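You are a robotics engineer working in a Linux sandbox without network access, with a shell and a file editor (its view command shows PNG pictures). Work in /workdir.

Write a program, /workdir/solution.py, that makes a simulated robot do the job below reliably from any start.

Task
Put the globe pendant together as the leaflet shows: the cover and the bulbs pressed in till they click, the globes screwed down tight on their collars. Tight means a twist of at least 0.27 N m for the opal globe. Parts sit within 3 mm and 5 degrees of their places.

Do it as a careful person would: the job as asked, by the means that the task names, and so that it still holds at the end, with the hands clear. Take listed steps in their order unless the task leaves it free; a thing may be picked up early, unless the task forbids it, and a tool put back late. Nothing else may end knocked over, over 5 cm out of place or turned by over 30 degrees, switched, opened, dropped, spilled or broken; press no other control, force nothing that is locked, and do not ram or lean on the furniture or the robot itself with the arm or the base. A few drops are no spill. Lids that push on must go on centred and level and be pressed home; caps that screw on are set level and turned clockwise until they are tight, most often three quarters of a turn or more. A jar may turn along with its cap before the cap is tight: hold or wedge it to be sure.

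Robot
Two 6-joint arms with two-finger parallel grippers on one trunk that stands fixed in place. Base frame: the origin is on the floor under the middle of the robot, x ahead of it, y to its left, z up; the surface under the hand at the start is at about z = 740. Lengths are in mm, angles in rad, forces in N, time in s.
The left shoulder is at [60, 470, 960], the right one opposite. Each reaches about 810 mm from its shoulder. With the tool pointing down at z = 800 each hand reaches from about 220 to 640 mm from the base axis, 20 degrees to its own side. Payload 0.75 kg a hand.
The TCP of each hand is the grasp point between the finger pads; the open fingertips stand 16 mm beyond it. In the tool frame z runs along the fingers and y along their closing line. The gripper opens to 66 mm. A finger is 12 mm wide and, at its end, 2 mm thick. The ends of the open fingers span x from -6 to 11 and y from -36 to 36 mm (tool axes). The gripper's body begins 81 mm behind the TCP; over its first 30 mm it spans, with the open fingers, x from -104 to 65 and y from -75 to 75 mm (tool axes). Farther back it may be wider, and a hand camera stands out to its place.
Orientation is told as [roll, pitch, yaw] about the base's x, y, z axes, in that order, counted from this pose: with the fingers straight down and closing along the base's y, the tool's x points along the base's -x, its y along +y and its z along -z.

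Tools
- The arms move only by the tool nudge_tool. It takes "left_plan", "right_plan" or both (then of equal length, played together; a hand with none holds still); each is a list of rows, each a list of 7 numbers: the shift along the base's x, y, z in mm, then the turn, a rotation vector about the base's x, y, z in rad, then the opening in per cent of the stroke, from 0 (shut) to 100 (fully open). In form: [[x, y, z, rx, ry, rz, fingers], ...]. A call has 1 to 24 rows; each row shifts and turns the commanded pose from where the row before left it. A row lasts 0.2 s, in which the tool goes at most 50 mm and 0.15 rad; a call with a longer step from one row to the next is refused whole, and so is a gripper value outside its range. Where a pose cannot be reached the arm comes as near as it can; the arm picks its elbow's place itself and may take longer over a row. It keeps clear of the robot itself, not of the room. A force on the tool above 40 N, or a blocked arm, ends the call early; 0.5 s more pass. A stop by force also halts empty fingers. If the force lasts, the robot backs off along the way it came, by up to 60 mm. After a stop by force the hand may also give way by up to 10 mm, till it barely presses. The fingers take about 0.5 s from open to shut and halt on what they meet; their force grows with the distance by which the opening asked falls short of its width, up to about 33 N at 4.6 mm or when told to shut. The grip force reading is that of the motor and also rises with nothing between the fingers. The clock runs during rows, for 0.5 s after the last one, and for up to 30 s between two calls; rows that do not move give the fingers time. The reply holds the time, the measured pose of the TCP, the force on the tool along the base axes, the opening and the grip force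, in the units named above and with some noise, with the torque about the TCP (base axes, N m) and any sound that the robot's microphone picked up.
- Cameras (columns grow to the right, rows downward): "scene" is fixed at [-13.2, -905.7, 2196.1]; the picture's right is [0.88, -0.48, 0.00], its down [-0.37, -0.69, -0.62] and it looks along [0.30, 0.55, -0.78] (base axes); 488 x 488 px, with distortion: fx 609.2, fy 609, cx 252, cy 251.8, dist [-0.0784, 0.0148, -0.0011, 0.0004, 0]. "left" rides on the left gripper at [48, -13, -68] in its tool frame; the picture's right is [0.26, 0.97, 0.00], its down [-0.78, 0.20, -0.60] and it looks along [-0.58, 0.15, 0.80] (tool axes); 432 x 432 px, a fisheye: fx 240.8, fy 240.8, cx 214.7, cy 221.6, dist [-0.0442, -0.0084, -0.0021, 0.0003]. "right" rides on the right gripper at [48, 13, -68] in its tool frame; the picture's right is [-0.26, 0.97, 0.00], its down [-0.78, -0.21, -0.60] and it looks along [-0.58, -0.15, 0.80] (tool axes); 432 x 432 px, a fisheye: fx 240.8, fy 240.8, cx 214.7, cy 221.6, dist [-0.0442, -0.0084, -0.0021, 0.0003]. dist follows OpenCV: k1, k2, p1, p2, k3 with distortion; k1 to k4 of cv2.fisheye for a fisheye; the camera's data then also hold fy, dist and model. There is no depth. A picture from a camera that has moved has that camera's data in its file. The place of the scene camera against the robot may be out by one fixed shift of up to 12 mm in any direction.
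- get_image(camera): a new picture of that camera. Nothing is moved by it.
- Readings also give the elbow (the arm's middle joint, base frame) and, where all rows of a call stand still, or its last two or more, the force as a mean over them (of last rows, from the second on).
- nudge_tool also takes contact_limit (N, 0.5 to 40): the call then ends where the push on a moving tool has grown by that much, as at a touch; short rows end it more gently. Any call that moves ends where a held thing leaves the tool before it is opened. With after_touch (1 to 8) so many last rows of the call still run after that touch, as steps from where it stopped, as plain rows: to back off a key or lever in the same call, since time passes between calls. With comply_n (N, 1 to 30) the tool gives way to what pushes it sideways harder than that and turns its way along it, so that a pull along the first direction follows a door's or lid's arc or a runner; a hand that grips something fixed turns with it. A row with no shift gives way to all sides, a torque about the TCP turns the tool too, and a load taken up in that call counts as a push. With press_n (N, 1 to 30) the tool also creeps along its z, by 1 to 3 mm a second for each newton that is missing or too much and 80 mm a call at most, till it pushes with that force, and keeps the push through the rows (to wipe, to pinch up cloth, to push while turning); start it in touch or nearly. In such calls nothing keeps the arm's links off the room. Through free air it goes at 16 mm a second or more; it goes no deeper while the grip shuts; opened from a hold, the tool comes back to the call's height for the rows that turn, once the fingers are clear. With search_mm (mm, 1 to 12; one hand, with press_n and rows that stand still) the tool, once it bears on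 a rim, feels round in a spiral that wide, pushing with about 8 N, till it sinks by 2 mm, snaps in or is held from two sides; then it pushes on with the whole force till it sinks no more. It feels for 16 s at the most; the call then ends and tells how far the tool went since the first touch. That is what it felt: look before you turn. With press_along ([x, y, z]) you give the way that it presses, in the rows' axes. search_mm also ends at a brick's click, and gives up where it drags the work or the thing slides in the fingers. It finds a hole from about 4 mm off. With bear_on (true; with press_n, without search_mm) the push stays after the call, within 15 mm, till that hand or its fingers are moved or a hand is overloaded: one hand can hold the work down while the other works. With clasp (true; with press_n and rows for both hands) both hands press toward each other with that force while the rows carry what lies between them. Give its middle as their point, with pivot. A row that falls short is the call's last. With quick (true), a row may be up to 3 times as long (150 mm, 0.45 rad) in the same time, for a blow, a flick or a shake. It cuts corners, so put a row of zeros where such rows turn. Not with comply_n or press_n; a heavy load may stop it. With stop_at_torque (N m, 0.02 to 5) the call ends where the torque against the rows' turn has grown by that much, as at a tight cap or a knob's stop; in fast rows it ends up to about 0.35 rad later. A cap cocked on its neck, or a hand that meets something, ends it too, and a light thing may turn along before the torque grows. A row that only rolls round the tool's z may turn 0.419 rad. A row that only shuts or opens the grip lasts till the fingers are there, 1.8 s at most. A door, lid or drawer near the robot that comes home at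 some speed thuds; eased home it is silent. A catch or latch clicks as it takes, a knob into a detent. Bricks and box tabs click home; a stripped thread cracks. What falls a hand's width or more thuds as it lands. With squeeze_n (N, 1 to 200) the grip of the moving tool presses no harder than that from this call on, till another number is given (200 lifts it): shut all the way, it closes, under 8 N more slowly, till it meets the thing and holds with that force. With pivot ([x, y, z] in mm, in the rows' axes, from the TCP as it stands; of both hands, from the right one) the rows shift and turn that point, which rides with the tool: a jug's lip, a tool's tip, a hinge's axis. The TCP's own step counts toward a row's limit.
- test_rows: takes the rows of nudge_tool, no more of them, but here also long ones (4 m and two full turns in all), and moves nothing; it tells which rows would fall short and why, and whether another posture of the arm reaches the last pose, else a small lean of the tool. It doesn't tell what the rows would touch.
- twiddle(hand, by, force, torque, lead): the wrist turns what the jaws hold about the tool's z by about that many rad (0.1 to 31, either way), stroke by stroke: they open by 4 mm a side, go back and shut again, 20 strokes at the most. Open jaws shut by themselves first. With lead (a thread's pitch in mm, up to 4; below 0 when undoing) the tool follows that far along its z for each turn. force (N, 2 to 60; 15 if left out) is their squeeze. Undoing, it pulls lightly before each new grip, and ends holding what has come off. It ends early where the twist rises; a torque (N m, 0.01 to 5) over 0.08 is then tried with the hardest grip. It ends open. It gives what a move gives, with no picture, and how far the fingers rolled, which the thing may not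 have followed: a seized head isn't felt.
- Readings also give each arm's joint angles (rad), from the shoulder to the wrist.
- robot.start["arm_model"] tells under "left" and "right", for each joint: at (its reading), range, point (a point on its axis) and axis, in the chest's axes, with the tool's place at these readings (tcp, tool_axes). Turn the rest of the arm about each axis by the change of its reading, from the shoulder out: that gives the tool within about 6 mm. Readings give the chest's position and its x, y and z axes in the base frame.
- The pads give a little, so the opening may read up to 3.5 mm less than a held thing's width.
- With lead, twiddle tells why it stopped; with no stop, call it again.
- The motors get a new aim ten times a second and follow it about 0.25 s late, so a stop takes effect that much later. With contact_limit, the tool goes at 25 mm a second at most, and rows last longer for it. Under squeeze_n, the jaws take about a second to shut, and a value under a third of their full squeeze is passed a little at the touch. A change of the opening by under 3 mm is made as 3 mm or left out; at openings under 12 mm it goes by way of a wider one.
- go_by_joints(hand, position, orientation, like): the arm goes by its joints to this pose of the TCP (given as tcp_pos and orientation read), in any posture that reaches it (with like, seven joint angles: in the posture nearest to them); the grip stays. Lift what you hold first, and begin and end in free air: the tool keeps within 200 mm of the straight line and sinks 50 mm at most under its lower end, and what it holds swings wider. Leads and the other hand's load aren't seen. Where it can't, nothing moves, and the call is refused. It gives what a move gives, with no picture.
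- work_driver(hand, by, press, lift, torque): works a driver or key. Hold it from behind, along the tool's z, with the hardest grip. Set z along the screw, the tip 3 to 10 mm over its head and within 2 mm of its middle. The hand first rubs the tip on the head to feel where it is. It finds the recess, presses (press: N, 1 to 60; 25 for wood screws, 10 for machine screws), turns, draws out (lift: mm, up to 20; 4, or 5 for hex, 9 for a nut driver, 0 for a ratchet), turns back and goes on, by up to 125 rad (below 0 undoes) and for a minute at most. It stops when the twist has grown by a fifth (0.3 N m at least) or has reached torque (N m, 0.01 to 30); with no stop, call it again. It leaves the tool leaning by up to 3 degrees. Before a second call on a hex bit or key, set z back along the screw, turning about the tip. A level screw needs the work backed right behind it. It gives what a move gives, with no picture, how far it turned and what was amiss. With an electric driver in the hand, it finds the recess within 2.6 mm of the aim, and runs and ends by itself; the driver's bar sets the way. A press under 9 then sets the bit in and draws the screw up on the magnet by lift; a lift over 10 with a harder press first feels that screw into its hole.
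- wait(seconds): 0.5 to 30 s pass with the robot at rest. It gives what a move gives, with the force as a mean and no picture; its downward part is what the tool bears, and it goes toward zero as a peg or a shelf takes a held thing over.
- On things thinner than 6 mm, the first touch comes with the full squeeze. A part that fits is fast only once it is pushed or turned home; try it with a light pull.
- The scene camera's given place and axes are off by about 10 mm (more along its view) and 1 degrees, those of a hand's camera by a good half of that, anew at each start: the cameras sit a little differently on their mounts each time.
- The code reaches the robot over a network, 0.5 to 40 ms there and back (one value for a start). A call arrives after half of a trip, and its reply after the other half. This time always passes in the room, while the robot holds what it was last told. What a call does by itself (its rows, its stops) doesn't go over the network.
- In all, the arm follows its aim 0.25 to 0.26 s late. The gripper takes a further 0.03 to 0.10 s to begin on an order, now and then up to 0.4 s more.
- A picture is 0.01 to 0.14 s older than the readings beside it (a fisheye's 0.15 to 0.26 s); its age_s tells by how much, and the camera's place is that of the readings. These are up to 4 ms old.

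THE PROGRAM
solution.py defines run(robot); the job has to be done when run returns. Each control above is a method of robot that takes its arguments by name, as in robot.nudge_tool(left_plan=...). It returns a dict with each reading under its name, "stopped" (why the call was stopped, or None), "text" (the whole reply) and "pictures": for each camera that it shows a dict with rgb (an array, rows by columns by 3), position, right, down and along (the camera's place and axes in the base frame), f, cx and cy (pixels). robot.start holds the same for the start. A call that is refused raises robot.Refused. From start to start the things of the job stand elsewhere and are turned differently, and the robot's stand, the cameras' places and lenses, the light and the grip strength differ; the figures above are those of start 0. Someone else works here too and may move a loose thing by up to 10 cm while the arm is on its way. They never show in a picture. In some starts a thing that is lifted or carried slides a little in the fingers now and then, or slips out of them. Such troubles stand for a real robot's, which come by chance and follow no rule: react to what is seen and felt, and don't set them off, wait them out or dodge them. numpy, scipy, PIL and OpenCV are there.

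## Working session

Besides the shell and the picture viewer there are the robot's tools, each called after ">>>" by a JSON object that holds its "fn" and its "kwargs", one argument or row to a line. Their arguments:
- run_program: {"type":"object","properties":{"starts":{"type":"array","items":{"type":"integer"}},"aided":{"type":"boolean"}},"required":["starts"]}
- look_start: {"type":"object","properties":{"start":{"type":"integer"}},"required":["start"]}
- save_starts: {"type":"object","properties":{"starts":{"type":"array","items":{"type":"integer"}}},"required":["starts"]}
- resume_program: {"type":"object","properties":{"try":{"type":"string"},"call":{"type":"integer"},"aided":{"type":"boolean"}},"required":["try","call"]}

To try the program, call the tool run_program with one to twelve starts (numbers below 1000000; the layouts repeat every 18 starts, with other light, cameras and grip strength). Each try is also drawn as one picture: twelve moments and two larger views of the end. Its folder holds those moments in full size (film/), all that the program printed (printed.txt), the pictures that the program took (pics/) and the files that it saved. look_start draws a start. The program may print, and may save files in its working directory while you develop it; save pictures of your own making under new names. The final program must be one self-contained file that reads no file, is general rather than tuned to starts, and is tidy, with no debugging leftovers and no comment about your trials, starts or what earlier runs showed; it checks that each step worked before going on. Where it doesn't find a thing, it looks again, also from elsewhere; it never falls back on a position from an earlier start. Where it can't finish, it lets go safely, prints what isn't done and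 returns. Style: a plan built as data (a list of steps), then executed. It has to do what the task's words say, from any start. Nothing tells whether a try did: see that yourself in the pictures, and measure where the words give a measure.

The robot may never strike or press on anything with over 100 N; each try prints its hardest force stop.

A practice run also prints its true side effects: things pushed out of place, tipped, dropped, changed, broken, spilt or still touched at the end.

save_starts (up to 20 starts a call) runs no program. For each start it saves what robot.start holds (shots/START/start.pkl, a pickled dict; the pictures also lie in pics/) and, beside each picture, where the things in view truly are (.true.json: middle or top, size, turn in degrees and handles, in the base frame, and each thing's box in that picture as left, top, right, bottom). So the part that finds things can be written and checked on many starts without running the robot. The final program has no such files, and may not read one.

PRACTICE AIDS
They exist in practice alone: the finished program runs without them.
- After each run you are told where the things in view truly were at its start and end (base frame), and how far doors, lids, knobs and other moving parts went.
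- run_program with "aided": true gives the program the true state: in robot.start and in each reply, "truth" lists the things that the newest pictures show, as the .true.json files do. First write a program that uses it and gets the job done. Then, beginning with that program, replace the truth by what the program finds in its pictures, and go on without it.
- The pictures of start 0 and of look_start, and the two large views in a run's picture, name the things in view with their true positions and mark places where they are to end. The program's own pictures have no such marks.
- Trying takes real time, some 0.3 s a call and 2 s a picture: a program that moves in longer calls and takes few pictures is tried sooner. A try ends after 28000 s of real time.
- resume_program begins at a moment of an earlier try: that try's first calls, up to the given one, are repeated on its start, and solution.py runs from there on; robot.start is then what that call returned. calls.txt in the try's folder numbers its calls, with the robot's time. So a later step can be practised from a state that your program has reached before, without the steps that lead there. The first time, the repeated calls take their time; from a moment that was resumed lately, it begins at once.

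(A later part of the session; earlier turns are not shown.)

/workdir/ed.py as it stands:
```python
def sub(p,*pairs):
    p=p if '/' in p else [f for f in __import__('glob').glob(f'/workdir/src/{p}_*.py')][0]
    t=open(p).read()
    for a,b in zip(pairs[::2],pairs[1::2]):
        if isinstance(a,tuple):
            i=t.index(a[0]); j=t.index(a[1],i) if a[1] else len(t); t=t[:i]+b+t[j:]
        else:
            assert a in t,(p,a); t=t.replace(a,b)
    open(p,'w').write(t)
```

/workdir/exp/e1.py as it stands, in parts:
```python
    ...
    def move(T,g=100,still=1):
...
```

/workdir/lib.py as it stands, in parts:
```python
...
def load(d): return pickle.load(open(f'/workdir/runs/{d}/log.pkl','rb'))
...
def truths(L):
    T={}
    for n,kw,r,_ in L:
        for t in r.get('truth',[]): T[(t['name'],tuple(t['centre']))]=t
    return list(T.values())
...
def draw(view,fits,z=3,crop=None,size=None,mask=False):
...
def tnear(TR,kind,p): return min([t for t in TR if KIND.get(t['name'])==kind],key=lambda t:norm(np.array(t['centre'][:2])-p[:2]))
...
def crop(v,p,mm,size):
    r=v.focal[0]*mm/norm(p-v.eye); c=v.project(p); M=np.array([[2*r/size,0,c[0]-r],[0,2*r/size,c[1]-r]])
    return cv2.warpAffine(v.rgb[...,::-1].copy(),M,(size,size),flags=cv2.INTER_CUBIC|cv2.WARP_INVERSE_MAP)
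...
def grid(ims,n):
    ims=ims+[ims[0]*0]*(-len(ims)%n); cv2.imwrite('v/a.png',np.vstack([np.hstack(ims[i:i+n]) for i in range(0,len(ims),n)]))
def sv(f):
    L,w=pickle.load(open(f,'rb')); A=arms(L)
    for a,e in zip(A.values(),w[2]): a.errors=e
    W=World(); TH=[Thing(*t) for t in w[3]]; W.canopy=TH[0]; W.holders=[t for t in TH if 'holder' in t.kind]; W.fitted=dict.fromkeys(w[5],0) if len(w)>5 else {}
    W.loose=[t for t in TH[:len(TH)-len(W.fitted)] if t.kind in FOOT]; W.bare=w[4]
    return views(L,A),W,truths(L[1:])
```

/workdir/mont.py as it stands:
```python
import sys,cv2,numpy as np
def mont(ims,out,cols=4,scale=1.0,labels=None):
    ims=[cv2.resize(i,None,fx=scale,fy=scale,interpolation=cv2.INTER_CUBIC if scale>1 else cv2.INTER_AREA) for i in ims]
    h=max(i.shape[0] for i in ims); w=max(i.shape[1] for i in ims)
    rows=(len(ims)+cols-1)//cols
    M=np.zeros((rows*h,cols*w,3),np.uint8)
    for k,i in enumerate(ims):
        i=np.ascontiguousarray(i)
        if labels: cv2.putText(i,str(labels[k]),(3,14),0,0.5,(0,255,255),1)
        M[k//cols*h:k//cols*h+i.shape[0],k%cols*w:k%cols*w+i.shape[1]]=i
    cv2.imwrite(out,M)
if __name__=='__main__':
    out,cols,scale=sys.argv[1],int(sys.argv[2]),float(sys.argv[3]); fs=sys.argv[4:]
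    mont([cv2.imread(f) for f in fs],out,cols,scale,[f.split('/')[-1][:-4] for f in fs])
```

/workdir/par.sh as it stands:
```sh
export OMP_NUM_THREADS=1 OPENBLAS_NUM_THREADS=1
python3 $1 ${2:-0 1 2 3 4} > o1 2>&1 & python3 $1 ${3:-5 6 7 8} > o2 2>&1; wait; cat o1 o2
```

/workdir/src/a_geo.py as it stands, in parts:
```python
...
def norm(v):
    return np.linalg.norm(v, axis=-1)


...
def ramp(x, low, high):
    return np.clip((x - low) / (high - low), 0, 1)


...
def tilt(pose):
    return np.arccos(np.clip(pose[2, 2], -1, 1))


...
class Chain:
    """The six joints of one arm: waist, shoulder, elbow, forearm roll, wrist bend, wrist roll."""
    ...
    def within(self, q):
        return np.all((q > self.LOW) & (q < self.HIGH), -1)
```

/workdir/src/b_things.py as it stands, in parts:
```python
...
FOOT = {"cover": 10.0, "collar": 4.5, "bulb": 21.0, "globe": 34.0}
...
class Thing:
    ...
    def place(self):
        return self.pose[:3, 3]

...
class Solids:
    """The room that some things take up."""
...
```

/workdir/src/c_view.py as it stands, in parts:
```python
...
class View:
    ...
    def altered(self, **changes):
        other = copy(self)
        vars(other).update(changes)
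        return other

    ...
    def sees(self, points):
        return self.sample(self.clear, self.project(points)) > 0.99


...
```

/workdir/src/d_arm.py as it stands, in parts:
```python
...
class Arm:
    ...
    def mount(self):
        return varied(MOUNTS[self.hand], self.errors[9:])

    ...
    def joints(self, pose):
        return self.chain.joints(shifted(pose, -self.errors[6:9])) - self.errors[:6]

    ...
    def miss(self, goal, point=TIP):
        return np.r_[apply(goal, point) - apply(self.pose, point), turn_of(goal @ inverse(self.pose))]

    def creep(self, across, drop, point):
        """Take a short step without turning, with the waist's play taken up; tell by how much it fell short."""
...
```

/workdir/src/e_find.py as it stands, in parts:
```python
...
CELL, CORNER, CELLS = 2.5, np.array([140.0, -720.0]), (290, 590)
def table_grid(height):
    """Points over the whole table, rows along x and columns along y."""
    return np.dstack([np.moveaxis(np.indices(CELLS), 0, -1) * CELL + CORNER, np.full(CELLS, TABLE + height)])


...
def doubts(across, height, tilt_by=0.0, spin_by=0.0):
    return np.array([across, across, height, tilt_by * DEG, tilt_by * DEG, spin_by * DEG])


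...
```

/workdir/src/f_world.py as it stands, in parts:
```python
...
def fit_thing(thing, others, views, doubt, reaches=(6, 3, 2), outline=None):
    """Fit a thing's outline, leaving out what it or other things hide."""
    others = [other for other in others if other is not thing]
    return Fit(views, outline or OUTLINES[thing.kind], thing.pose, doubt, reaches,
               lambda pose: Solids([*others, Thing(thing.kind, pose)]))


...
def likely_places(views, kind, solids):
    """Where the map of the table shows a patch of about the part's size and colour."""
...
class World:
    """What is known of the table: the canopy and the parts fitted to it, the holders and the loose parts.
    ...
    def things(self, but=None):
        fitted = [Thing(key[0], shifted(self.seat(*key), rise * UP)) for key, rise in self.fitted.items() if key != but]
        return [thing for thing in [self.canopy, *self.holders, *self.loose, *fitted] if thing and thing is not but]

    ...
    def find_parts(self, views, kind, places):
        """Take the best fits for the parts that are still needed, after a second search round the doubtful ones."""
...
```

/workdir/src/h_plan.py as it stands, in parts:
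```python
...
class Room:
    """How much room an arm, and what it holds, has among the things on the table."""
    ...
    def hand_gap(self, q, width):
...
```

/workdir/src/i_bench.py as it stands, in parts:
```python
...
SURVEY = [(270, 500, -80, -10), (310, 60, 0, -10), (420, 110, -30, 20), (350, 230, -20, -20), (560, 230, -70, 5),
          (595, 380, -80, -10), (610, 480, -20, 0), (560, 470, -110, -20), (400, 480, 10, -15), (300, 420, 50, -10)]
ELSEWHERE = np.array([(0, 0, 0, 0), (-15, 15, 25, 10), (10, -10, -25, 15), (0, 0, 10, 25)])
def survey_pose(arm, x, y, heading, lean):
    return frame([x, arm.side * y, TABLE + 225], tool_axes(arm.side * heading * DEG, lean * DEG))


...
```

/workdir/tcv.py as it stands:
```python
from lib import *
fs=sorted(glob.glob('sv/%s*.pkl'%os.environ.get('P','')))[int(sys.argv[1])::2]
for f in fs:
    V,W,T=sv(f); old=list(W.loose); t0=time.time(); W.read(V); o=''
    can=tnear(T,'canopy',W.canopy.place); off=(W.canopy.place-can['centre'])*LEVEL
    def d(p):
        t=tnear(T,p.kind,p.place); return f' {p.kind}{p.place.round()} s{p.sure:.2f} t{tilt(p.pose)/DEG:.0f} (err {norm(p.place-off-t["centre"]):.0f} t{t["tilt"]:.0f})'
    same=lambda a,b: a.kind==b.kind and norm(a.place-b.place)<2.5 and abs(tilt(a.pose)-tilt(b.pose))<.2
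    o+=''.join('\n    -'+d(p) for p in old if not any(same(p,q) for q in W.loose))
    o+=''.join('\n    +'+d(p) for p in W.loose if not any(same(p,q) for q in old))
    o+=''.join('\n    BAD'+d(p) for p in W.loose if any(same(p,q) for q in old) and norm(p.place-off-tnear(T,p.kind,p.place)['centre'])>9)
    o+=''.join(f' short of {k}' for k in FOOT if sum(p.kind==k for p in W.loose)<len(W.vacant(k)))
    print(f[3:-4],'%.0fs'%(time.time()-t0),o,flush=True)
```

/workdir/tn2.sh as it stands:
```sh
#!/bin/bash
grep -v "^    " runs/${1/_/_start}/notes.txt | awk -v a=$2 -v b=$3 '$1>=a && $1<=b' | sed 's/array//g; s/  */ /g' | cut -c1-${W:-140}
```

```bash
cd /workdir && cat tt.py; python3 tt.py 023_18:1124:1141 023_18:1460:1479 023_18:735:750 023_18:1250:1267 | cut -c1-170; ./tn2.sh 023_18 1121 1143 | grep -v lower;  ./tn2.sh 023_18 1457 1480 | grep -v lower; ./tn2.sh 023_18 503 530 | grep -v lower
```

```text
from lib import *
def show(run,a,b,h=None):
    L=load(run)
    for j in range(a,min(b,len(L)-1)+1):
        n,kw,r,_=L[j]
        if n=='nudge_tool': h='left' if 'left_plan' in kw else 'right'
        if 'clock' in r and h:
            ts=[t for t in r.get('truth') or [] if KIND.get(t['name']) in FOOT]
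            t=min(ts,key=lambda t:norm(np.subtract(t['centre'],r[h+'_tcp_pos']))) if ts else dict(name='',centre='',tilt='',yaw='')
            print(j,np.sum(kw.get(h+'_plan',[[0]*3]),0)[:3],r[h+'_tcp_pos'],r[h+'_orientation'],r[h+'_force'],r[h+'_width'],r.get('heard') or '',t['name'][-6:],t['centre'],t['tilt'],t['yaw'])
if __name__=='__main__':
    for a in sys.argv[1:]:
        run,i,j=a.split(':'); show(run.replace('_','_start'),int(i),int(j)); print()
1126 [  4.4 -19.3  56.2] [355.3, 24.6, 904.3] [-0.803, -0.26, -0.747] [8.8, -6.9, -3.0] 13.3  e bulb [347.0, 12.0, 890.0] 80 14.0
1127 [ -2.4  -0.1 -61.5] [354.0, 23.2, 859.1] [-0.024, 0.873, 1.129] [1.2, -0.4, 2.4] 13.3  e bulb [348.0, 10.0, 844.0] 4 91.0
1128 [0 0 0] [353.9, 23.2, 858.8] [-0.024, 0.873, 1.131] [1.1, -0.6, 2.1] 13.3  e bulb [347.0, 10.0, 844.0] 4 91.0
1130 [-11.5 -34.6 -72.1] [339.8, -7.6, 783.1] [0.021, 0.876, 1.152] [-3.9, 5.0, 2.1] 13.3  e bulb [332.0, -21.0, 769.0] 2 90.0
1131 [ 2.1  2.1 -4. ] [339.3, -6.9, 779.2] [0.021, 0.874, 1.147] [-5.1, 4.8, 3.0] 13.3  e bulb [332.0, -20.0, 765.0] 2 90.0
1132 [ 1.1  0.3 -4. ] [340.8, -6.5, 775.1] [0.021, 0.876, 1.147] [-6.3, 6.2, 4.2] 13.3  e bulb [333.0, -20.0, 761.0] 2 90.0
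1133 [ 0.2  0.1 -2.4] [341.3, -7.2, 775.1] [0.016, 0.88, 1.143] [-3.7, 4.7, 4.4] 13.3  e bulb [334.0, -21.0, 761.0] 2 90.0
1134 [-0.1  0.6 -2.4] [341.6, -7.5, 774.9] [0.012, 0.883, 1.141] [-4.5, 4.6, 6.0] 13.0  e bulb [334.0, -21.0, 761.0] 2 90.0
1135 [-0.3  0.8 -2.4] [341.6, -8.1, 774.9] [0.005, 0.886, 1.136] [-0.6, 1.1, 6.1] 13.0  e bulb [334.0, -22.0, 761.0] 2 90.0
1136 [0.  0.  5.4] [341.7, -8.1, 774.9] [0.01, 0.887, 1.141] [0.9, -1.3, 3.5] 13.0  e bulb [334.0, -22.0, 761.0] 2 90.0
1137 [0. 0. 0.] [342.3, -6.5, 773.9] [0.012, 0.881, 1.142] [-3.1, 1.5, 2.1] 17.1  e bulb [333.0, -22.0, 761.0] 5 90.0
1138 [0. 0. 0.] [341.7, -5.6, 773.0] [0.019, 0.874, 1.145] [-4.2, 4.6, 2.2] 22.0  e bulb [330.0, -22.0, 761.0] 13 90.0
1139 [-4.5 -2.4 34.4] [337.5, -6.6, 795.1] [0.035, 0.888, 1.156] [4.0, -3.3, -4.7] 22.0  e bulb [317.0, -22.0, 748.0] 91 90.0
1140 [18.9 28.9 60.5] [356.3, 19.3, 855.2] [0.004, 0.892, 1.136] [5.4, -5.0, -4.2] 22.0   globe [295.0, 77.0, 768.0] 61 -118.0
1141 [0 0 0] [356.5, 19.1, 856.6] [0.0, 0.892, 1.133] [6.3, -5.3, -5.4] 22.0   globe [295.0, 77.0, 768.0] 61 -118.0

1462 [ 6.2  6.7 58.9] [353.8, -19.2, 913.7] [-0.851, -0.056, -0.621] [9.5, -9.0, -1.7] 13.0  e bulb [348.0, -30.0, 900.0] 66 -169.0
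1463 [ -0.6  38.5 -73.2] [352.7, 19.1, 860.6] [0.024, 0.868, 1.236] [-1.2, 0.8, 1.6] 13.0  e bulb [347.0, 8.0, 846.0] 2 -102.0
1464 [0 0 0] [352.6, 19.2, 860.3] [0.024, 0.868, 1.237] [-0.6, -0.5, 2.2] 13.0  e bulb [347.0, 8.0, 846.0] 2 -102.0
1466 [-12.7 -32.7 -74. ] [339.1, -9.2, 781.3] [-0.04, 0.869, 1.173] [-4.9, 6.3, 3.1] 13.0  e bulb [334.0, -21.0, 768.0] 0 -103.0
1467 [-0.3  0.6 -4. ] [339.4, -9.8, 779.3] [-0.05, 0.869, 1.164] [-3.6, 4.0, 3.2] 13.0  e bulb [334.0, -21.0, 765.0] 1 -103.0
1468 [ 0.9  2.3 -4. ] [338.6, -10.0, 776.4] [-0.062, 0.871, 1.152] [-0.3, 1.3, 2.8] 13.0  e bulb [333.0, -22.0, 763.0] 1 -103.0
1469 [-0.   1.2 -3.5] [339.0, -9.9, 774.9] [-0.061, 0.874, 1.154] [-1.8, 2.3, 5.4] 13.0  e bulb [334.0, -22.0, 761.0] 1 -103.0
1470 [-0.3  1.2 -2.6] [339.7, -10.6, 774.5] [-0.072, 0.88, 1.145] [0.3, -0.1, 6.1] 13.0  e bulb [334.0, -22.0, 761.0] 1 -103.0
1471 [0.  0.  5.4] [339.8, -10.5, 774.5] [-0.07, 0.88, 1.147] [3.5, -5.5, 2.4] 13.0  e bulb [334.0, -22.0, 761.0] 1 -103.0
1472 [0. 0. 0.] [339.3, -10.4, 774.8] [-0.065, 0.881, 1.151] [-0.9, -0.5, 0.2] 17.1  e bulb [334.0, -23.0, 761.0] 0 -103.0
1473 [0. 0. 0.] [339.5, -10.4, 774.6] [-0.07, 0.88, 1.145] [1.9, -1.0, -1.4] 22.0  e bulb [332.0, -22.0, 761.0] 7 -103.0
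1474 [-1.1  1.  32.4] [336.2, -4.6, 794.0] [-0.039, 0.864, 1.173] [5.7, -5.6, -5.7] 22.0  e bulb [309.0, -17.0, 748.0] 91 -103.0
1475 [ 5.3 -7.8 -2.7] [342.4, -11.9, 802.3] [-0.083, 0.883, 1.134] [-5.0, 5.0, 2.5] 22.0  e bulb [309.0, -17.0, 748.0] 91 -103.0
1476 [ 9.2 31.6 60.4] [353.5, 17.0, 851.9] [-0.064, 0.881, 1.157] [6.0, -5.8, -4.5] 22.0  e bulb [309.0, -17.0, 748.0] 91 -103.0
1477 [ 3.3 -2.9  8.4] [354.0, 17.0, 856.2] [-0.072, 0.887, 1.149] [1.9, -1.8, -4.4] 22.0   globe [295.0, 77.0, 768.0] 61 -118.0
1478 [0 0 0] [354.2, 16.9, 856.7] [-0.073, 0.887, 1.147] [1.9, -2.0, -4.0] 22.0   globe [295.0, 77.0, 768.0] 61 -118.0

735 [-171.    77.9   56.9] [476.9, -45.7, 943.2] [-0.199, -0.263, 1.827] [-8.8, -9.1, -2.2] 13.0  e bulb [481.0, -53.0, 924.0] 25 -179.0
736 [-190.6   18.1  -80.7] [288.6, -26.5, 868.1] [-0.054, -0.649, -3.063] [1.8, 1.8, 2.5] 13.0  e bulb [287.0, -29.0, 853.0] 2 -98.0
737 [0 0 0] [288.5, -26.5, 867.8] [-0.052, -0.651, -3.064] [1.1, 1.6, 1.7] 13.0  e bulb [287.0, -29.0, 853.0] 1 -98.0
739 [-32.6  -1.5 -86.5] [255.0, -30.3, 780.8] [-0.01, -0.676, -3.087] [-3.1, -5.0, 2.0] 13.0  e bulb [253.0, -32.0, 766.0] 1 -98.0
740 [-0.3 -0.  -4. ] [255.2, -29.8, 777.5] [-0.015, -0.672, -3.086] [-0.5, -2.2, 2.6] 13.0  e bulb [253.0, -32.0, 763.0] 1 -98.0
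741 [-0.5 -0.4 -3.2] [255.1, -29.4, 775.8] [-0.017, -0.672, -3.086] [-0.3, -1.9, 4.5] 13.0  e bulb [253.0, -31.0, 761.0] 1 -98.0
742 [-0.4 -0.7 -2.2] [255.1, -29.0, 775.7] [-0.022, -0.673, -3.082] [3.3, 3.3, 7.9] 13.0  e bulb [253.0, -31.0, 761.0] 1 -98.0
743 [0.  0.  5.5] [255.1, -29.2, 775.6] [-0.026, -0.677, -3.084] [7.7, 8.6, 4.1] 13.0  e bulb [253.0, -31.0, 761.0] 1 -98.0
744 [0.  0.  2.5] [254.8, -29.6, 775.7] [-0.025, -0.679, -3.084] [5.6, 7.1, -0.2] 13.0  e bulb [253.0, -31.0, 761.0] 1 -98.0
745 [0. 0. 0.] [252.3, -31.4, 774.1] [-0.014, -0.682, -3.086] [4.8, 5.0, -0.9] 17.1  e bulb [251.0, -32.0, 761.0] 2 -98.0
746 [0. 0. 0.] [252.2, -31.5, 774.1] [-0.012, -0.682, -3.086] [0.2, 0.2, 0.7] 31.0  e bulb [225.0, -33.0, 748.0] 91 -100.0
747 [ 8.4  6.1 39.9] [257.6, -27.4, 804.5] [-0.031, -0.672, -3.084] [5.2, 5.9, -4.3] 31.0  e bulb [225.0, -33.0, 748.0] 91 -100.0
748 [26.7 -5.5 41.3] [285.8, -30.6, 853.7] [-0.025, -0.677, -3.088] [-6.2, -7.7, -0.6] 31.0  e bulb [225.0, -33.0, 748.0] 91 -100.0
749 [0 0 0] [285.9, -30.5, 853.9] [-0.025, -0.677, -3.088] [-6.4, -7.0, -1.1] 31.0  e bulb [225.0, -33.0, 748.0] 91 -100.0

1251 [50.9 49.4 -8.8] [356.5, 17.8, 860.2] [-0.044, 0.88, 1.038] [2.8, -1.1, 1.8] 12.8  e bulb [350.0, 8.0, 848.0] 1 154.0
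1252 [0 0 0] [356.3, 17.9, 859.9] [-0.042, 0.88, 1.04] [1.4, -0.7, 2.6] 12.8  e bulb [350.0, 8.0, 848.0] 1 154.0
1254 [-13.9 -33.1 -75. ] [339.9, -11.3, 781.8] [-0.032, 0.88, 1.056] [-5.9, 5.8, 3.9] 12.8  e bulb [333.0, -21.0, 770.0] 0 154.0
1255 [ 1.5  2.3 -4. ] [340.4, -10.5, 779.1] [-0.039, 0.88, 1.045] [-4.4, 5.0, 3.3] 12.8  e bulb [334.0, -20.0, 768.0] 1 154.0
1256 [-0.2  0.4 -4. ] [339.9, -9.6, 774.2] [-0.035, 0.879, 1.051] [-4.5, 4.4, 2.6] 12.8  e bulb [333.0, -19.0, 763.0] 0 154.0
1257 [ 0.1 -0.1 -2.6] [339.9, -9.4, 772.1] [-0.033, 0.88, 1.051] [-4.7, 4.9, 4.0] 12.8  e bulb [333.0, -19.0, 761.0] 0 154.0
1258 [ 0.2 -0.2 -1.4] [340.4, -10.0, 772.1] [-0.035, 0.883, 1.052] [-6.0, 5.7, 5.1] 12.8  e bulb [334.0, -20.0, 761.0] 0 154.0
1259 [-0.2  0.2 -1.4] [340.5, -10.4, 772.1] [-0.037, 0.885, 1.051] [-4.5, 5.2, 5.2] 12.8  e bulb [334.0, -20.0, 761.0] 0 154.0
1260 [-0.2  0.5 -1.4] [340.5, -11.0, 772.3] [-0.038, 0.885, 1.051] [-5.1, 5.1, 7.0] 12.8  e bulb [334.0, -21.0, 761.0] 1 154.0
1261 [0.  0.  6.3] [340.6, -11.0, 772.3] [-0.037, 0.885, 1.052] [0.3, -0.7, 0.5] 12.8  e bulb [334.0, -21.0, 761.0] 0 154.0
1262 [0. 0. 0.] [340.6, -10.2, 771.6] [-0.033, 0.881, 1.054] [-2.1, 1.4, 0.3] 16.8  e bulb [334.0, -21.0, 761.0] 0 154.0
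1263 [0. 0. 0.] [340.5, -10.0, 771.3] [-0.033, 0.88, 1.054] [-1.3, 1.3, 0.7] 21.8  e bulb [334.0, -21.0, 761.0] 0 154.0
1264 [-1.9  0.5 33.5] [339.1, -9.3, 795.1] [-0.03, 0.883, 1.054] [6.8, -7.1, -5.3] 21.8  e bulb [334.0, -21.0, 761.0] 0 154.0
1265 [15.6 26.4 58. ] [356.6, 15.0, 854.5] [-0.029, 0.887, 1.056] [6.9, -6.5, -4.8] 21.8  e bulb [334.0, -21.0, 761.0] 0 154.0
1266 [0 0 0] [356.5, 15.1, 854.6] [-0.029, 0.887, 1.056] [6.2, -6.3, -4.7] 21.8  e bulb [334.0, -21.0, 761.0] 0 154.0

1121 gripped 13.30 [-1.7 1.1 0.8] TRUE [ 4. -3.1 0.9] y-67 t91
1126 held [ 0.8 -0. 0.3] [ 1.1 -0.3 1. ] 0.57 34 53 w 13.30 
1130 held [ 0. -0. 0.] [-0.1 -0. -0.1] 0.53 32 53 w 13.30 
1143 spot bulb [-10. 1.5 0.1] 0.17 0.80 0.28
1143 SETBACK things round a bulb have moved
1457 gripped 13.00 [-0.3 0.1 -0.2] TRUE [ 3. -0.6 0. ] y124 t91
1462 held [-0.4 0.3 -0.3] [-1.9 -0.1 -1.8] 0.85 51 50 w 13.00 
1466 held [ 0. -0. 0.] [-0. -0. -0.] 0.72 43 44 w 13.00 
1480 spot bulb [-11.5 2.2 0.1] 0.14 0.80 0.23
1480 SETBACK things round a bulb have moved
503 gripped 13.00 [ 0.6 -0.3 -0.2] TRUE [4.4 3.8 2.5] y-31 t89
508 held [ 2.3 0.2 -0. ] [ 1.6 -4.3 1.2] 0.60 42 56 w 13.00 SLID
512 held [0.1 0. 0. ] [-0. -0. 0.] 0.45 42 51 w 13.00 
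512 canopy [ 1.4 -1.4 1.1] [-0.3 -0.3 -0.2] 0.62 0.23
515 held [0. 0. 0.] [ 0. -0. -0.] 0.45 42 46 w 13.00 
515 canopy [-0.4 -0. 0.7] [-0.3 -0.3 -0.1] 0.56 0.21
526 SEARCH [ 1.9 1.5 -8.1] ['the left tool went since the first touch: [-3.2, -1.7, -1.5]'] TRUE [-1.7 -1.6 9.1] y177 t3
```

```bash
cd /workdir && cat > /tmp/e5.py <<'EOF'
from ed import sub
sub('d', '''    def grip(self, opening):
''', '''    def lift_off(self, point):
        """Rise till a point of the tool has only just moved, which frees the joints of all strain."""
        start = self.pose
        for _ in range(12):
            if self.miss(start, point)[2] > -0.25:
                self.creep((0, 0), -1.2, point)

    def grip(self, opening):
''')
sub('i', '''        part.pose, part.parkings = arm.pose @ arm.held.pose, move.part.parkings + 1
''', '''        if part.kind == "bulb":  # the least jerk of the opening hand would topple it
            arm.lift_off(arm.held.place)
        part.pose, part.parkings = arm.pose @ arm.held.pose, move.part.parkings + 1
''')
EOF
PYTHONPATH=. python3 /tmp/e5.py; sleep 560; cat o1 o2 | wc -l
```

```text
96
```

```bash
cd /workdir && sleep 500; cat o1 o2 | grep -v "^0[0-9a-z_]* [0-9]*s $"; cat o1 o2 | grep -c "^0"; ls exp
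```

```text
019_start12_338 15s  short of collar
019_start12_63 19s  short of collar
    BAD bulb[843. 659. 747.] s0.42 t89 (err 802 t0)
020_start13_210 14s  short of collar
020_start13_63 17s  short of collar
020_start4_1137 15s  short of bulb
020_start4_1272 14s  short of bulb
020_start4_1396 15s  short of bulb
    BAD bulb[832. 660. 755.] s0.42 t89 (err 892 t0)
020_start9_1616 10s  short of globe
    BAD bulb[ 721. -680.  743.] s0.65 t89 (err 263 t0)
    - bulb[842. 624. 745.] s0.44 t92 (err 886 t0)
    + bulb[836. 624. 744.] s0.47 t89 (err 883 t0)
    BAD bulb[689. 621. 746.] s0.44 t91 (err 819 t0)
    - bulb[ 671. -129.  764.] s0.60 t0 (err 3 t0)
    + bulb[ 672. -129.  761.] s0.65 t0 (err 1 t0) short of collar
    BAD bulb[816. 657. 748.] s0.52 t90 (err 787 t0)
019_start2_725 14s  short of bulb
    BAD bulb[265. -44. 747.] s0.71 t89 (err 9 t91)
    BAD bulb[178. 567. 745.] s0.45 t90 (err 607 t0)
020_start4_1334 14s  short of bulb
    - bulb[630. -95. 761.] s0.65 t0 (err 3 t0)
    + bulb[630. -96. 764.] s0.70 t0 (err 4 t0)
    - bulb[ 689. -659.  747.] s0.60 t88 (err 293 t0)
    + bulb[ 705. -665.  745.] s0.66 t94 (err 307 t0)
    BAD bulb[596. 613. 751.] s0.54 t90 (err 477 t0)
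    - cover[ 668. -249.  763.] s0.43 t88 (err 20 t0)
    + cover[ 679. -242.  750.] s0.93 t0 (err 1 t0)
    - bulb[ 206. -173.  751.] s0.64 t92 (err 11 t91)
    + bulb[ 212. -180.  749.] s0.66 t90 (err 2 t91)
    - cover[ 669. -249.  763.] s0.44 t90 (err 19 t0)
    + cover[ 679. -242.  750.] s0.94 t0 (err 1 t0)
74
b1.py
cal.py
e1.py
e2.py
e3.py
e4.py
g1.py
s1.py
s2.py
s3.py
s4.py
s5.py
```

```bash
cd /workdir && cat o1 o2 | awk '/^0/{n=$1} /err [0-9][0-9][0-9]/{print n,$0}'; python3 -c "
import pickle,numpy as np
TT=pickle.load(open('truth.pkl','rb'))
for k in ('capsule bulb','opal globe','brass collar','terminal cover'):
    P=np.array([t['centre'] for s in TT for t in TT[s] if t['name']==k]); print(k,P.min(0),P.max(0))
"; P=023_start25_436 python3 tcv.py 0;
```

```text
019_start2_454     BAD bulb[843. 659. 747.] s0.42 t89 (err 802 t0)
020_start8_232     BAD bulb[832. 660. 755.] s0.42 t89 (err 892 t0)
023_start25_236     BAD bulb[ 721. -680.  743.] s0.65 t89 (err 263 t0)
019_start12_666     - bulb[842. 624. 745.] s0.44 t92 (err 886 t0)
019_start12_666     + bulb[836. 624. 744.] s0.47 t89 (err 883 t0)
019_start12_666     BAD bulb[689. 621. 746.] s0.44 t91 (err 819 t0)
019_start2_585     BAD bulb[816. 657. 748.] s0.52 t90 (err 787 t0)
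020_start4_1201     BAD bulb[178. 567. 745.] s0.45 t90 (err 607 t0)
022_start22_486     - bulb[ 689. -659.  747.] s0.60 t88 (err 293 t0)
022_start22_486     + bulb[ 705. -665.  745.] s0.66 t94 (err 307 t0)
023_start18_1063     BAD bulb[596. 613. 751.] s0.54 t90 (err 477 t0)
capsule bulb [ 336. -522.  747.] [682.  58. 770.]
opal globe [ 263. -210.  765.] [725. 627. 786.]
brass collar [ 226. -466.  744.] [735. 370. 744.]
terminal cover [ 254. -389.  750.] [707. 117. 750.]
023_start25_436 18s 
    - bulb[ 206. -173.  751.] s0.64 t92 (err 11 t91)
    + bulb[ 212. -180.  749.] s0.66 t90 (err 2 t91)
```

```bash
cd /workdir && cat > t.py <<'EOF'
from lib import *
ims=[]
for n,p in [('023_start25_236',[721,-680,743]),('022_start22_486',[689,-659,747]),('023_start18_1063',[596,613,751]),('019_start2_585',[816,657,748])]:
    V,W,T=sv(f'sv/{n}.pkl'); p=np.array(p,float)
    near=sorted((v for v in V if v.sees(p)),key=lambda v:norm(v.eye-p))
    ims+=[crop(v,p,90,300) for v in near[:2]]
    print(n,len(near),[(t.place.round().tolist(),round(float(t.sure),2)) for t in W.loose if t.kind=='bulb'],[t['centre'] for t in T if 'bulb'==t['name'][-4:]])
V,W,T=sv('sv/023_start25_436.pkl'); c=[t for t in W.loose if t.kind=='cover'][0]
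near=sorted((v for v in V if v.sees(c.place)),key=lambda v:norm(v.eye-c.place))[:4]
f=fit_thing(c,W.things(),near,doubts(.01,.01,.01,.01),(2,))
ims+=[draw(v,[f],6,20,300) for v in near]
grid(ims,4)
EOF
python3 t.py
```

```text
023_start25_236 5 [([448.0, -257.0, 761.0], 0.79), ([430.0, -68.0, 761.0], 0.79), ([509.0, -522.0, 764.0], 0.68), ([721.0, -680.0, 743.0], 0.65)] [[508.0, -522.0, 761.0], [427.0, -68.0, 761.0], [603.0, -185.0, 761.0], [445.0, -257.0, 761.0]]
022_start22_486 5 [([469.0, -179.0, 761.0], 0.81), ([392.0, -405.0, 761.0], 0.75), ([544.0, -406.0, 761.0], 0.74), ([689.0, -659.0, 747.0], 0.6)] [[541.0, -410.0, 761.0], [389.0, -408.0, 761.0], [467.0, -182.0, 761.0], [433.0, -464.0, 761.0]]
023_start18_1063 6 [([345.0, 13.0, 748.0], 0.75), ([596.0, 613.0, 751.0], 0.54)] [[346.0, 12.0, 748.0], [225.0, -33.0, 748.0], [492.0, -146.0, 844.0], [502.0, 154.0, 844.0]]
019_start2_585 7 [([414.0, -17.0, 761.0], 0.84), ([419.0, -196.0, 761.0], 0.83), ([331.0, -72.0, 761.0], 0.73), ([817.0, 657.0, 749.0], 0.52)] [[463.0, -109.0, 844.0], [331.0, -70.0, 761.0], [413.0, -14.0, 761.0], [419.0, -193.0, 761.0]]
```

View /workdir/v/a.png

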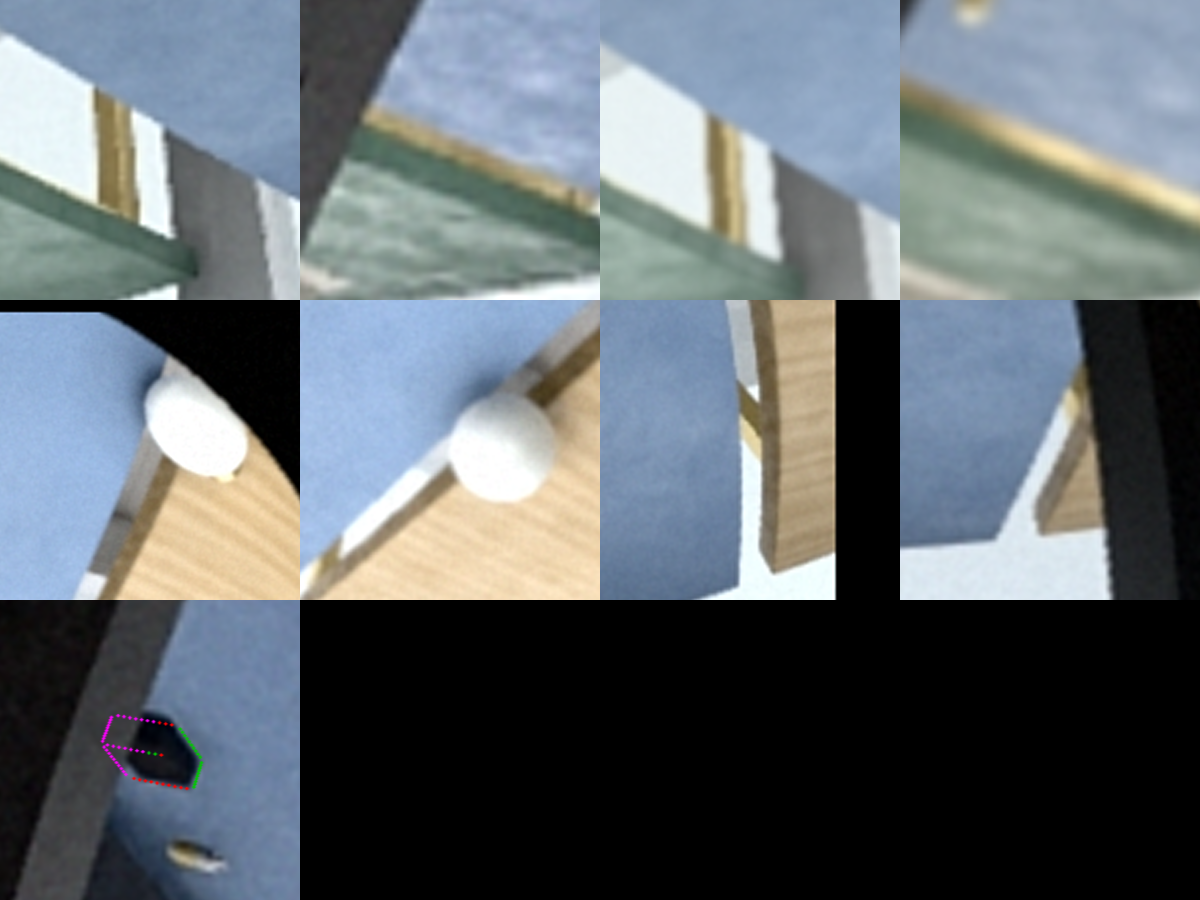

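```bash
cd /workdir && cat > t.py <<'EOF'
from lib import *
V,W,T=sv('sv/023_start25_63.pkl'); A=[V[0].arm,V[-1].arm]; G=table_grid(10)[::2,::2]
def cover(stops):
    n=0; bad=0
    for a,v0 in zip(A,(V[0],V[-1])):
        for s in stops:
            p=survey_pose(a,*s); bad+=not a.chain.within(a.joints(p))
            v=v0.altered(pose=p@a.mount()); n=n+v.sees(G)*(norm(G-v.eye)<480)
    return n,bad
ims=[]
E=eval(os.environ['E']) if 'E' in os.environ else ELSEWHERE
for e in E:
    n,bad=cover(np.array(SURVEY)+e); reg=(G[...,0]>200)&(G[...,0]<740)&(abs(G[...,1])<600)
    print(e,'bad',bad,'share<2 %.3f <3 %.3f <4 %.3f'%tuple((n[reg]<k).mean() for k in(2,3,4)))
    im=np.array([(0,0,0),(0,0,255),(0,160,255),(0,255,255),(0,200,0),(255,200,0),(255,255,255)],np.uint8)[np.minimum(n,6)]; im[~reg]//=2
    ims.append(cv2.resize(im[::-1,::-1],None,fx=2,fy=2,interpolation=0))
ims.append(cv2.cvtColor(np.uint8(W.bare[::-1,::-1]*255),cv2.COLOR_GRAY2BGR))
grid(ims,2)
EOF
python3 t.py
```

```text
[0 0 0 0] bad 0 share<2 0.000 <3 0.011 <4 0.108
[-15  15  25  10] bad 0 share<2 0.003 <3 0.108 <4 0.305
[ 10 -10 -25  15] bad 0 share<2 0.005 <3 0.088 <4 0.250
[ 0  0 10 25] bad 0 share<2 0.049 <3 0.113 <4 0.307
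```

View /workdir/v/a.png

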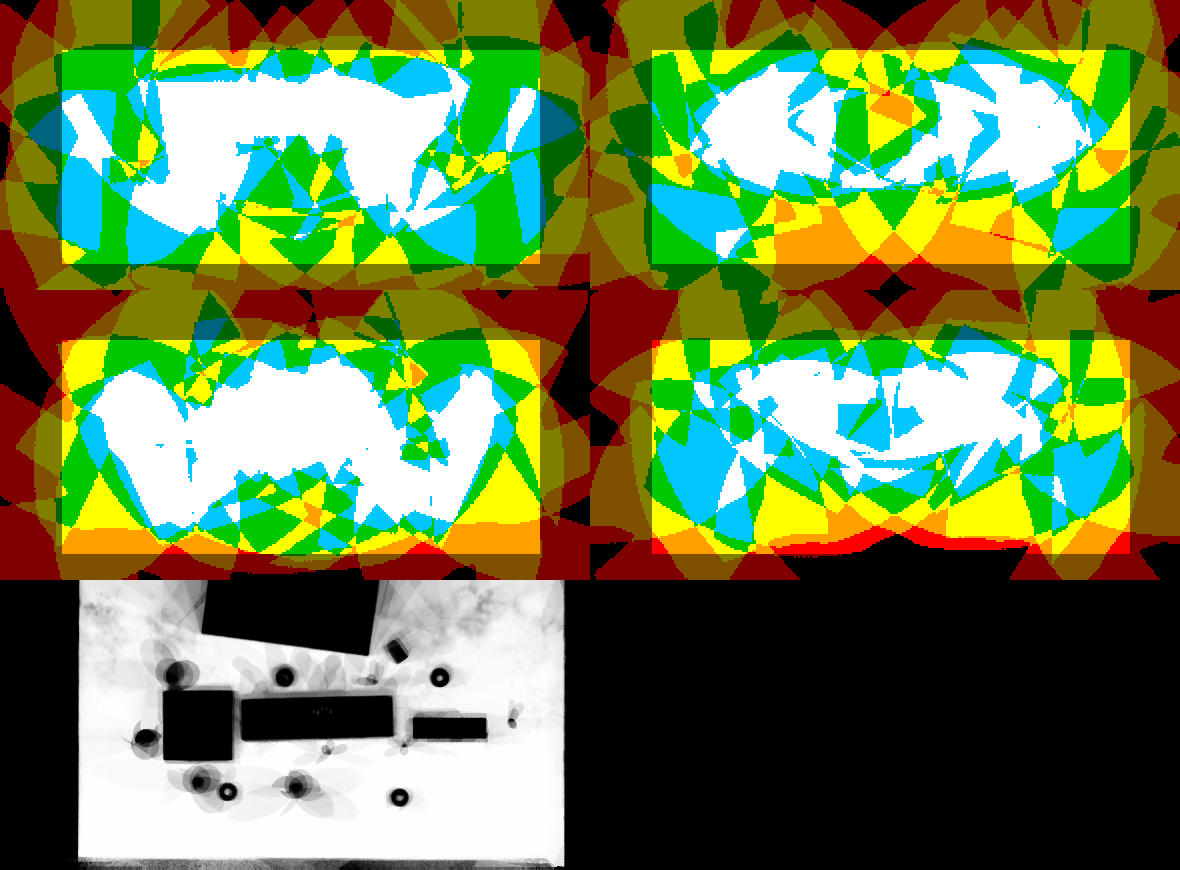

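```bash
cd /workdir && cat > t2_.py <<'EOF'
from lib import *
V,W,T=sv('sv/023_start25_63.pkl'); A=[V[0].arm,V[-1].arm]; G=table_grid(10)[::5,::5]
G=G[(G[...,0]>195)&(G[...,0]<740)&(abs(G[...,1])<600)]; wt=1+3*((G[:,0]<400)&(abs(G[:,1])<300))
def one(s):
    n=0
    for a,v0 in zip(A,(V[0],V[-1])):
        p=survey_pose(a,*s); q=a.chain.joints(p)
        if not ((q>Chain.LOW+.1)&(q<Chain.HIGH-.06)).all() or Room(a,[]).hand_gap(a.joints(p),66)<15: return None
        v=v0.altered(pose=p@a.mount()); n=n+v.sees(G)*ramp(norm(G-v.eye),520,380)
    return n
def cost(n): return np.average(np.maximum(4.5-n,0)**2,weights=wt)
S=np.array(SURVEY); base=[one(s) for s in S]; print([b is None for b in base]); print(cost(sum(b for b in base if b is not None)))
R=[]
for e in product((-30,-15,0,15),(-30,-15,0,15),(-35,-25,-15,15,25),(-15,-10,-5,0,5,10,15)):
    ns=[one(s+e) for s in S]
    if all(n is not None for n in ns): R.append((round(cost(sum(ns)),2),e))
for h in (-35,-25,-15,15,25): print(sorted(r for r in R if r[1][2]==h)[:6])
EOF
python3 t2_.py | sed 's/np.float64//g'
```

```text
[False, False, False, False, False, False, False, False, False, False]
0.7098213068148332
[((0.67), (-15, -30, -35, -5)), ((0.71), (-30, -30, -35, -5)), ((0.72), (0, -15, -35, -5)), ((0.73), (-15, -15, -35, -5)), ((0.75), (-30, -15, -35, -5)), ((0.77), (-15, -30, -35, 0))]
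[((0.63), (-15, -15, -25, -10)), ((0.64), (-30, -15, -25, -10)), ((0.66), (-30, -30, -25, -5)), ((0.66), (-15, -30, -25, -5)), ((0.69), (-15, -15, -25, -5)), ((0.69), (0, -30, -25, 0))]
[((0.57), (0, -30, -15, 0)), ((0.58), (-15, -30, -15, 0)), ((0.59), (-15, -30, -15, -5)), ((0.6), (-15, -30, -15, 5)), ((0.61), (-30, -30, -15, -10)), ((0.62), (-30, -30, -15, -5))]
[((0.47), (-30, -30, 15, -5)), ((0.57), (-30, -30, 15, 0)), ((0.59), (-30, -15, 15, -5)), ((0.62), (-30, 0, 15, -10)), ((0.62), (-15, -30, 15, 0)), ((0.72), (-30, -15, 15, 0))]
[((0.84), (-30, -15, 25, -5)), ((0.91), (-30, -30, 25, 0)), ((0.96), (-15, -30, 25, 0)), ((1.06), (-30, 0, 25, -5)), ((1.12), (-30, -15, 25, 0)), ((1.18), (-15, -15, 25, 0))]
```

```bash
cd /workdir && cat > /tmp/e6.py <<'EOF'
from ed import sub
sub('i', '(-15, 15, 25, 10), (10, -10, -25, 15), (0, 0, 10, 25)', '(-30, -30, 15, -5), (-15, -15, -25, -10), (0, -30, -15, 5)')
sub('f', '''                self.find_parts(views, kind, places + likely_places(views, kind, Solids(self.things())))
''', '''                region = self.table_top(20) if kind == "bulb" else 1  # slits beside the table look much like bulbs
                self.find_parts(views, kind, places + likely_places(views, kind, Solids(self.things()), region))
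''', '''    def read(self, views):
''', '''    def table_top(self, margin):
        """A map of the cells that lie on the table, at least so far from its edge."""
        square = np.ones((2 * int(margin / CELL) + 1,) * 2, np.uint8)
        inner = cv2.erode(np.uint8(self.bare > 0.5), square, borderValue=0)
        return cv2.fillConvexPoly(inner, cv2.convexHull(cv2.findNonZero(inner)), 1)

    def read(self, views):
''', '''def likely_places(views, kind, solids):
    """Where the map of the table shows a patch of about the part's size and colour."""''', '''def likely_places(views, kind, solids, region):
    """Where in a region the map of the table shows a patch of about the part's size and colour."""''',
'''        scores.append(score)
''', '''        scores.append(score * region)
''')
EOF
PYTHONPATH=. python3 /tmp/e6.py; python3 - <<'EOF'
from lib import *
for f in sorted(glob.glob('sv/*.pkl'))[::3]:
    W=World(); W.bare=pickle.load(open(f,'rb'))[1][4]; m=W.table_top(20); g=table_grid(0)[m>0]
    print(f[3:-4],g.min(0)[:2],g.max(0)[:2],[ (int(g[g[:,0]==x][:,1].min()),int(g[g[:,0]==x][:,1].max())) for x in (220,450,720)])
EOF
```

```text
019_start0_1177 [ 175. -585.] [842.5 587.5] [(-585, 585), (-585, 587), (-585, 587)]
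019_start0_63 [ 180. -585.] [842.5 587.5] [(-585, 587), (-585, 587), (-585, 587)]
019_start12_63 [ 160. -585.] [842.5 592.5] [(-585, 587), (-585, 590), (-582, 592)]
019_start1_1211 [ 172.5 -582.5] [842.5 587.5] [(-582, 587), (-582, 587), (-582, 587)]
019_start1_63 [ 177.5 -582.5] [842.5 587.5] [(-582, 587), (-582, 587), (-582, 587)]
019_start2_585 [ 160. -540.] [842.5 632.5] [(-537, 632), (-540, 632), (-540, 630)]
019_start5_209 [ 182.5 -637.5] [842.5 537.5] [(-637, 537), (-637, 537), (-637, 535)]
020_start13_1036 [ 160. -535.] [842.5 640. ] [(-535, 635), (-532, 640), (-530, 640)]
020_start13_63 [ 160. -535.] [842.5 640. ] [(-535, 635), (-532, 640), (-530, 640)]
020_start4_1201 [ 160. -635.] [842.5 540. ] [(-635, 537), (-632, 540), (-630, 540)]
020_start4_1396 [ 172.5 -635. ] [842.5 540. ] [(-635, 537), (-635, 540), (-632, 540)]
020_start8_1018 [ 160.  -537.5] [842.5 640. ] [(-537, 635), (-537, 637), (-535, 640)]
020_start8_63 [ 160.  -537.5] [842.5 640. ] [(-537, 635), (-537, 637), (-535, 640)]
020_start9_1678 [ 160.  -487.5] [842.5 685. ] [(-487, 685), (-487, 685), (-487, 685)]
021_start14_63 [ 170. -640.] [842.5 535. ] [(-635, 535), (-637, 535), (-640, 535)]
021_start3_63 [ 160.  -482.5] [842.5 692.5] [(-482, 687), (-482, 690), (-477, 692)]
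022_start22_135 [ 160. -635.] [842.5 540. ] [(-635, 537), (-635, 540), (-632, 540)]
022_start22_790 [ 160. -635.] [842.5 540. ] [(-635, 537), (-635, 540), (-632, 540)]
022_start34_63 [ 160. -590.] [842.5 585. ] [(-587, 585), (-590, 585), (-590, 582)]
023_start18_1543 [ 175. -585.] [842.5 587.5] [(-585, 587), (-585, 587), (-585, 587)]
023_start18_820 [ 175. -585.] [842.5 587.5] [(-585, 587), (-585, 587), (-585, 587)]
023_start25_436 [ 160.  -637.5] [842.5 537.5] [(-632, 537), (-637, 537), (-635, 535)]
023_start29_176 [ 160.  -487.5] [842.5 685. ] [(-487, 685), (-487, 685), (-485, 685)]
023_start29_517 [ 160. -485.] [842.5 685. ] [(-485, 685), (-485, 685), (-485, 685)]
023_start30_63 [ 170. -585.] [842.5 595. ] [(-585, 587), (-582, 592), (-580, 595)]
```

```bash
cd /workdir && sed -i "s/^fs=.*/fs=sorted(sum([glob.glob('sv\/%s*.pkl'%p) for p in os.environ.get('P','0').split()],[]))[int(sys.argv[1])::2]/" tcv.py && P="019_start2_ 020_start8_232 023_start25_236 019_start12_666 020_start4_1201 022_start22_486 023_start18_1063 023_start29_63 023_start33" sh par.sh tcv.py 0 1;  timeout 400 sh par.sh tp.py "0 1 2 3 4 5 6 7 8" "9 10 11 12 14 15 16 17 29 47" | cut -c1-330
```

```text
019_start12_666 12s 
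    - bulb[842. 624. 745.] s0.44 t92 (err 886 t0)
    - bulb[689. 621. 746.] s0.44 t91 (err 819 t0)
    + bulb[231. -22. 754.] s0.44 t90 (err 219 t0) short of bulb
019_start2_585 16s 
    BAD bulb[816. 657. 748.] s0.52 t90 (err 787 t0)
019_start2_725 16s  short of bulb
020_start8_232 17s 
    - bulb[832. 660. 755.] s0.42 t89 (err 892 t0)
    + bulb[ 612. -298.  751.] s0.41 t91 (err 16 t0)
023_start18_1063 14s 
    - bulb[596. 613. 751.] s0.54 t90 (err 477 t0)
    + bulb[ 163. -295.  755.] s0.50 t90 (err 269 t91)
023_start29_63 19s 
023_start33_63 18s 
019_start2_454 16s 
    - bulb[843. 659. 747.] s0.42 t89 (err 802 t0)
    + bulb[ 719. -237.  752.] s0.43 t91 (err 178 t0)
019_start2_63 17s 
020_start4_1201 17s 
    - bulb[178. 567. 745.] s0.45 t90 (err 607 t0) short of bulb
022_start22_486 17s 
    - bulb[ 689. -659.  747.] s0.60 t88 (err 293 t0)
    + bulb[ 686. -659.  747.] s0.66 t93 (err 292 t0)
023_start25_236 21s 
    - bulb[ 721. -680.  743.] s0.65 t89 (err 263 t0)
    + bulb[ 606. -186.  761.] s0.66 t0 (err 0 t0)
023_start29_630 18s 
0: | [cov r45/4,1] l50/4,3 PULL PULL |.... |. [bul l45/1,1]w72... |.(280).(280) [glo l-10/2,1].(136) [glo l-35/0,1].(144) t17
1: | [cov l10/0,0] [bul l25/0,0]w83 [glo l-10/1,1] [bul l15/0,0]w77 PULL [cov l-0/0,0]. PULL [glo l55/6,1] |.... |.... |.(280).(280).(128).(128) t9
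2: | [cov r-0/0,0]. |.... |... [bul r-0/0,0]w77. |.(144).(144).(88).(128) t6
3: | [cov r-0/0,0]. |.... |.. [bul r30/0,1]w25.. |.(280).(112).(168).(88) t6
4: | [cov r-0/0,0]. |... [glo l15/0,0]. |.... |.(136).(128) [glo l15/0,0].(120).(64) t13
5: |. [col l-0/0,0] [bul l10/0,0]w74 PULL PULL |... [glo l10/0,0]. |.... |.(280).(280).(280) [glo r-25/1,1].(128) t19
6: | [cov r-0/0,0]. |.... |.... |.(144).(96) [glo l20/0,0].(104) [glo l-25/0,1] [glo l-30/0,1].(56) t20
7: | [cov r30/0,1] [bul r-0/0,0]w75 [glo l10/0,0]. [col l40/3,1] |.... |.... |.(280).(168).(152).(112) t8
8: |. |.. [bul r15/0,0]w77. [bul r-0/0,0]w85. |... [bul r-0/0,0]w36. |.(160).(280).(104).(152) t34
9: | [glo l10/0,0] PULL [col l10/0,1] PULL [cov l35/1,1]. |.... |. [bul r5/0,0]w73... |.(144).(280).(144).(280) t21
10: | [cov r30/2,1]. [col r5/0,0] [glo r-35/2,1] [glo l10/0,0] PULL PULL |.... |.... |.(280).(280).(280).(128) t11
11: | [cov l-5/0,0]. |.... |... [bul r-0/0,0]w80. |.(88).(280).(96).(160) t8
12: | [cov r-5/0,0]. |... [glo l5/0,0]. |.... |.(192).(104).(112).(88) t12
14: | [cov r10/0,1]. |.... |.... |.(144).(72) [glo l15/0,0].(120).(64) t10
15: | [cov r-0/0,0]. |.... |.... |.(144).(72) [glo l40/1,1].(128) [glo l15/0,1].(68) t12
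16: | [glo l35/0,1] [col l15/0,0] PULL PULL [cov r45/2,1]. |.... |.... |.(280).(280).(160).(176) t16
17: |. |.... |.... | [glo l15/0,0].(280).(160).(160).(112) t10
29: | [cov l-5/0,0]. |.... |... [bul r-0/0,0]w80. |.(88).(280).(96).(160) t8
47: | [cov l-5/0,0]. |.... |... [bul r-0/0,0]w80. |.(88).(280).(96).(160) t7
```

```bash
cd /workdir && python3 - <<'EOF'
from lib import *
R={}
for f in sorted(glob.glob('sv/*.pkl')):
    L,w=pickle.load(open(f,'rb')); T=truths(L[1:]); TH=[Thing(*t) for t in w[3]]; TH=TH[:len(TH)-len(w[5])]
    for p in TH:
        if p.kind in FOOT:
            t=tnear(T,p.kind,p.place); R.setdefault((p.kind,'lying' if tilt(p.pose)>.7 else 'up','real' if norm(p.place-t['centre'])<14 else 'FALSE'),[]).append(round(float(p.sure),2))
for k in sorted(R): print(k,len(R[k]),sorted(R[k])[:22])
EOF
```

```text
('bulb', 'lying', 'FALSE') 9 [0.42, 0.42, 0.44, 0.44, 0.45, 0.52, 0.54, 0.6, 0.65]
('bulb', 'lying', 'real') 25 [0.64, 0.66, 0.69, 0.71, 0.72, 0.73, 0.74, 0.74, 0.75, 0.75, 0.75, 0.76, 0.77, 0.79, 0.8, 0.8, 0.81, 0.81, 0.81, 0.82, 0.82, 0.83]
('bulb', 'up', 'real') 201 [0.51, 0.57, 0.57, 0.58, 0.58, 0.59, 0.59, 0.59, 0.6, 0.61, 0.62, 0.63, 0.63, 0.64, 0.65, 0.65, 0.65, 0.65, 0.66, 0.66, 0.66, 0.66]
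('collar', 'up', 'real') 177 [0.7, 0.71, 0.72, 0.73, 0.74, 0.75, 0.75, 0.75, 0.75, 0.75, 0.76, 0.76, 0.77, 0.77, 0.78, 0.79, 0.79, 0.79, 0.79, 0.8, 0.8, 0.8]
('cover', 'lying', 'FALSE') 2 [0.43, 0.44]
('cover', 'up', 'real') 38 [0.44, 0.57, 0.7, 0.77, 0.77, 0.78, 0.8, 0.81, 0.81, 0.81, 0.81, 0.81, 0.83, 0.83, 0.84, 0.84, 0.85, 0.85, 0.86, 0.86, 0.86, 0.86]
('globe', 'up', 'real') 274 [0.52, 0.52, 0.53, 0.53, 0.54, 0.54, 0.57, 0.57, 0.57, 0.58, 0.59, 0.59, 0.59, 0.59, 0.61, 0.62, 0.62, 0.65, 0.66, 0.66, 0.66, 0.66]
```

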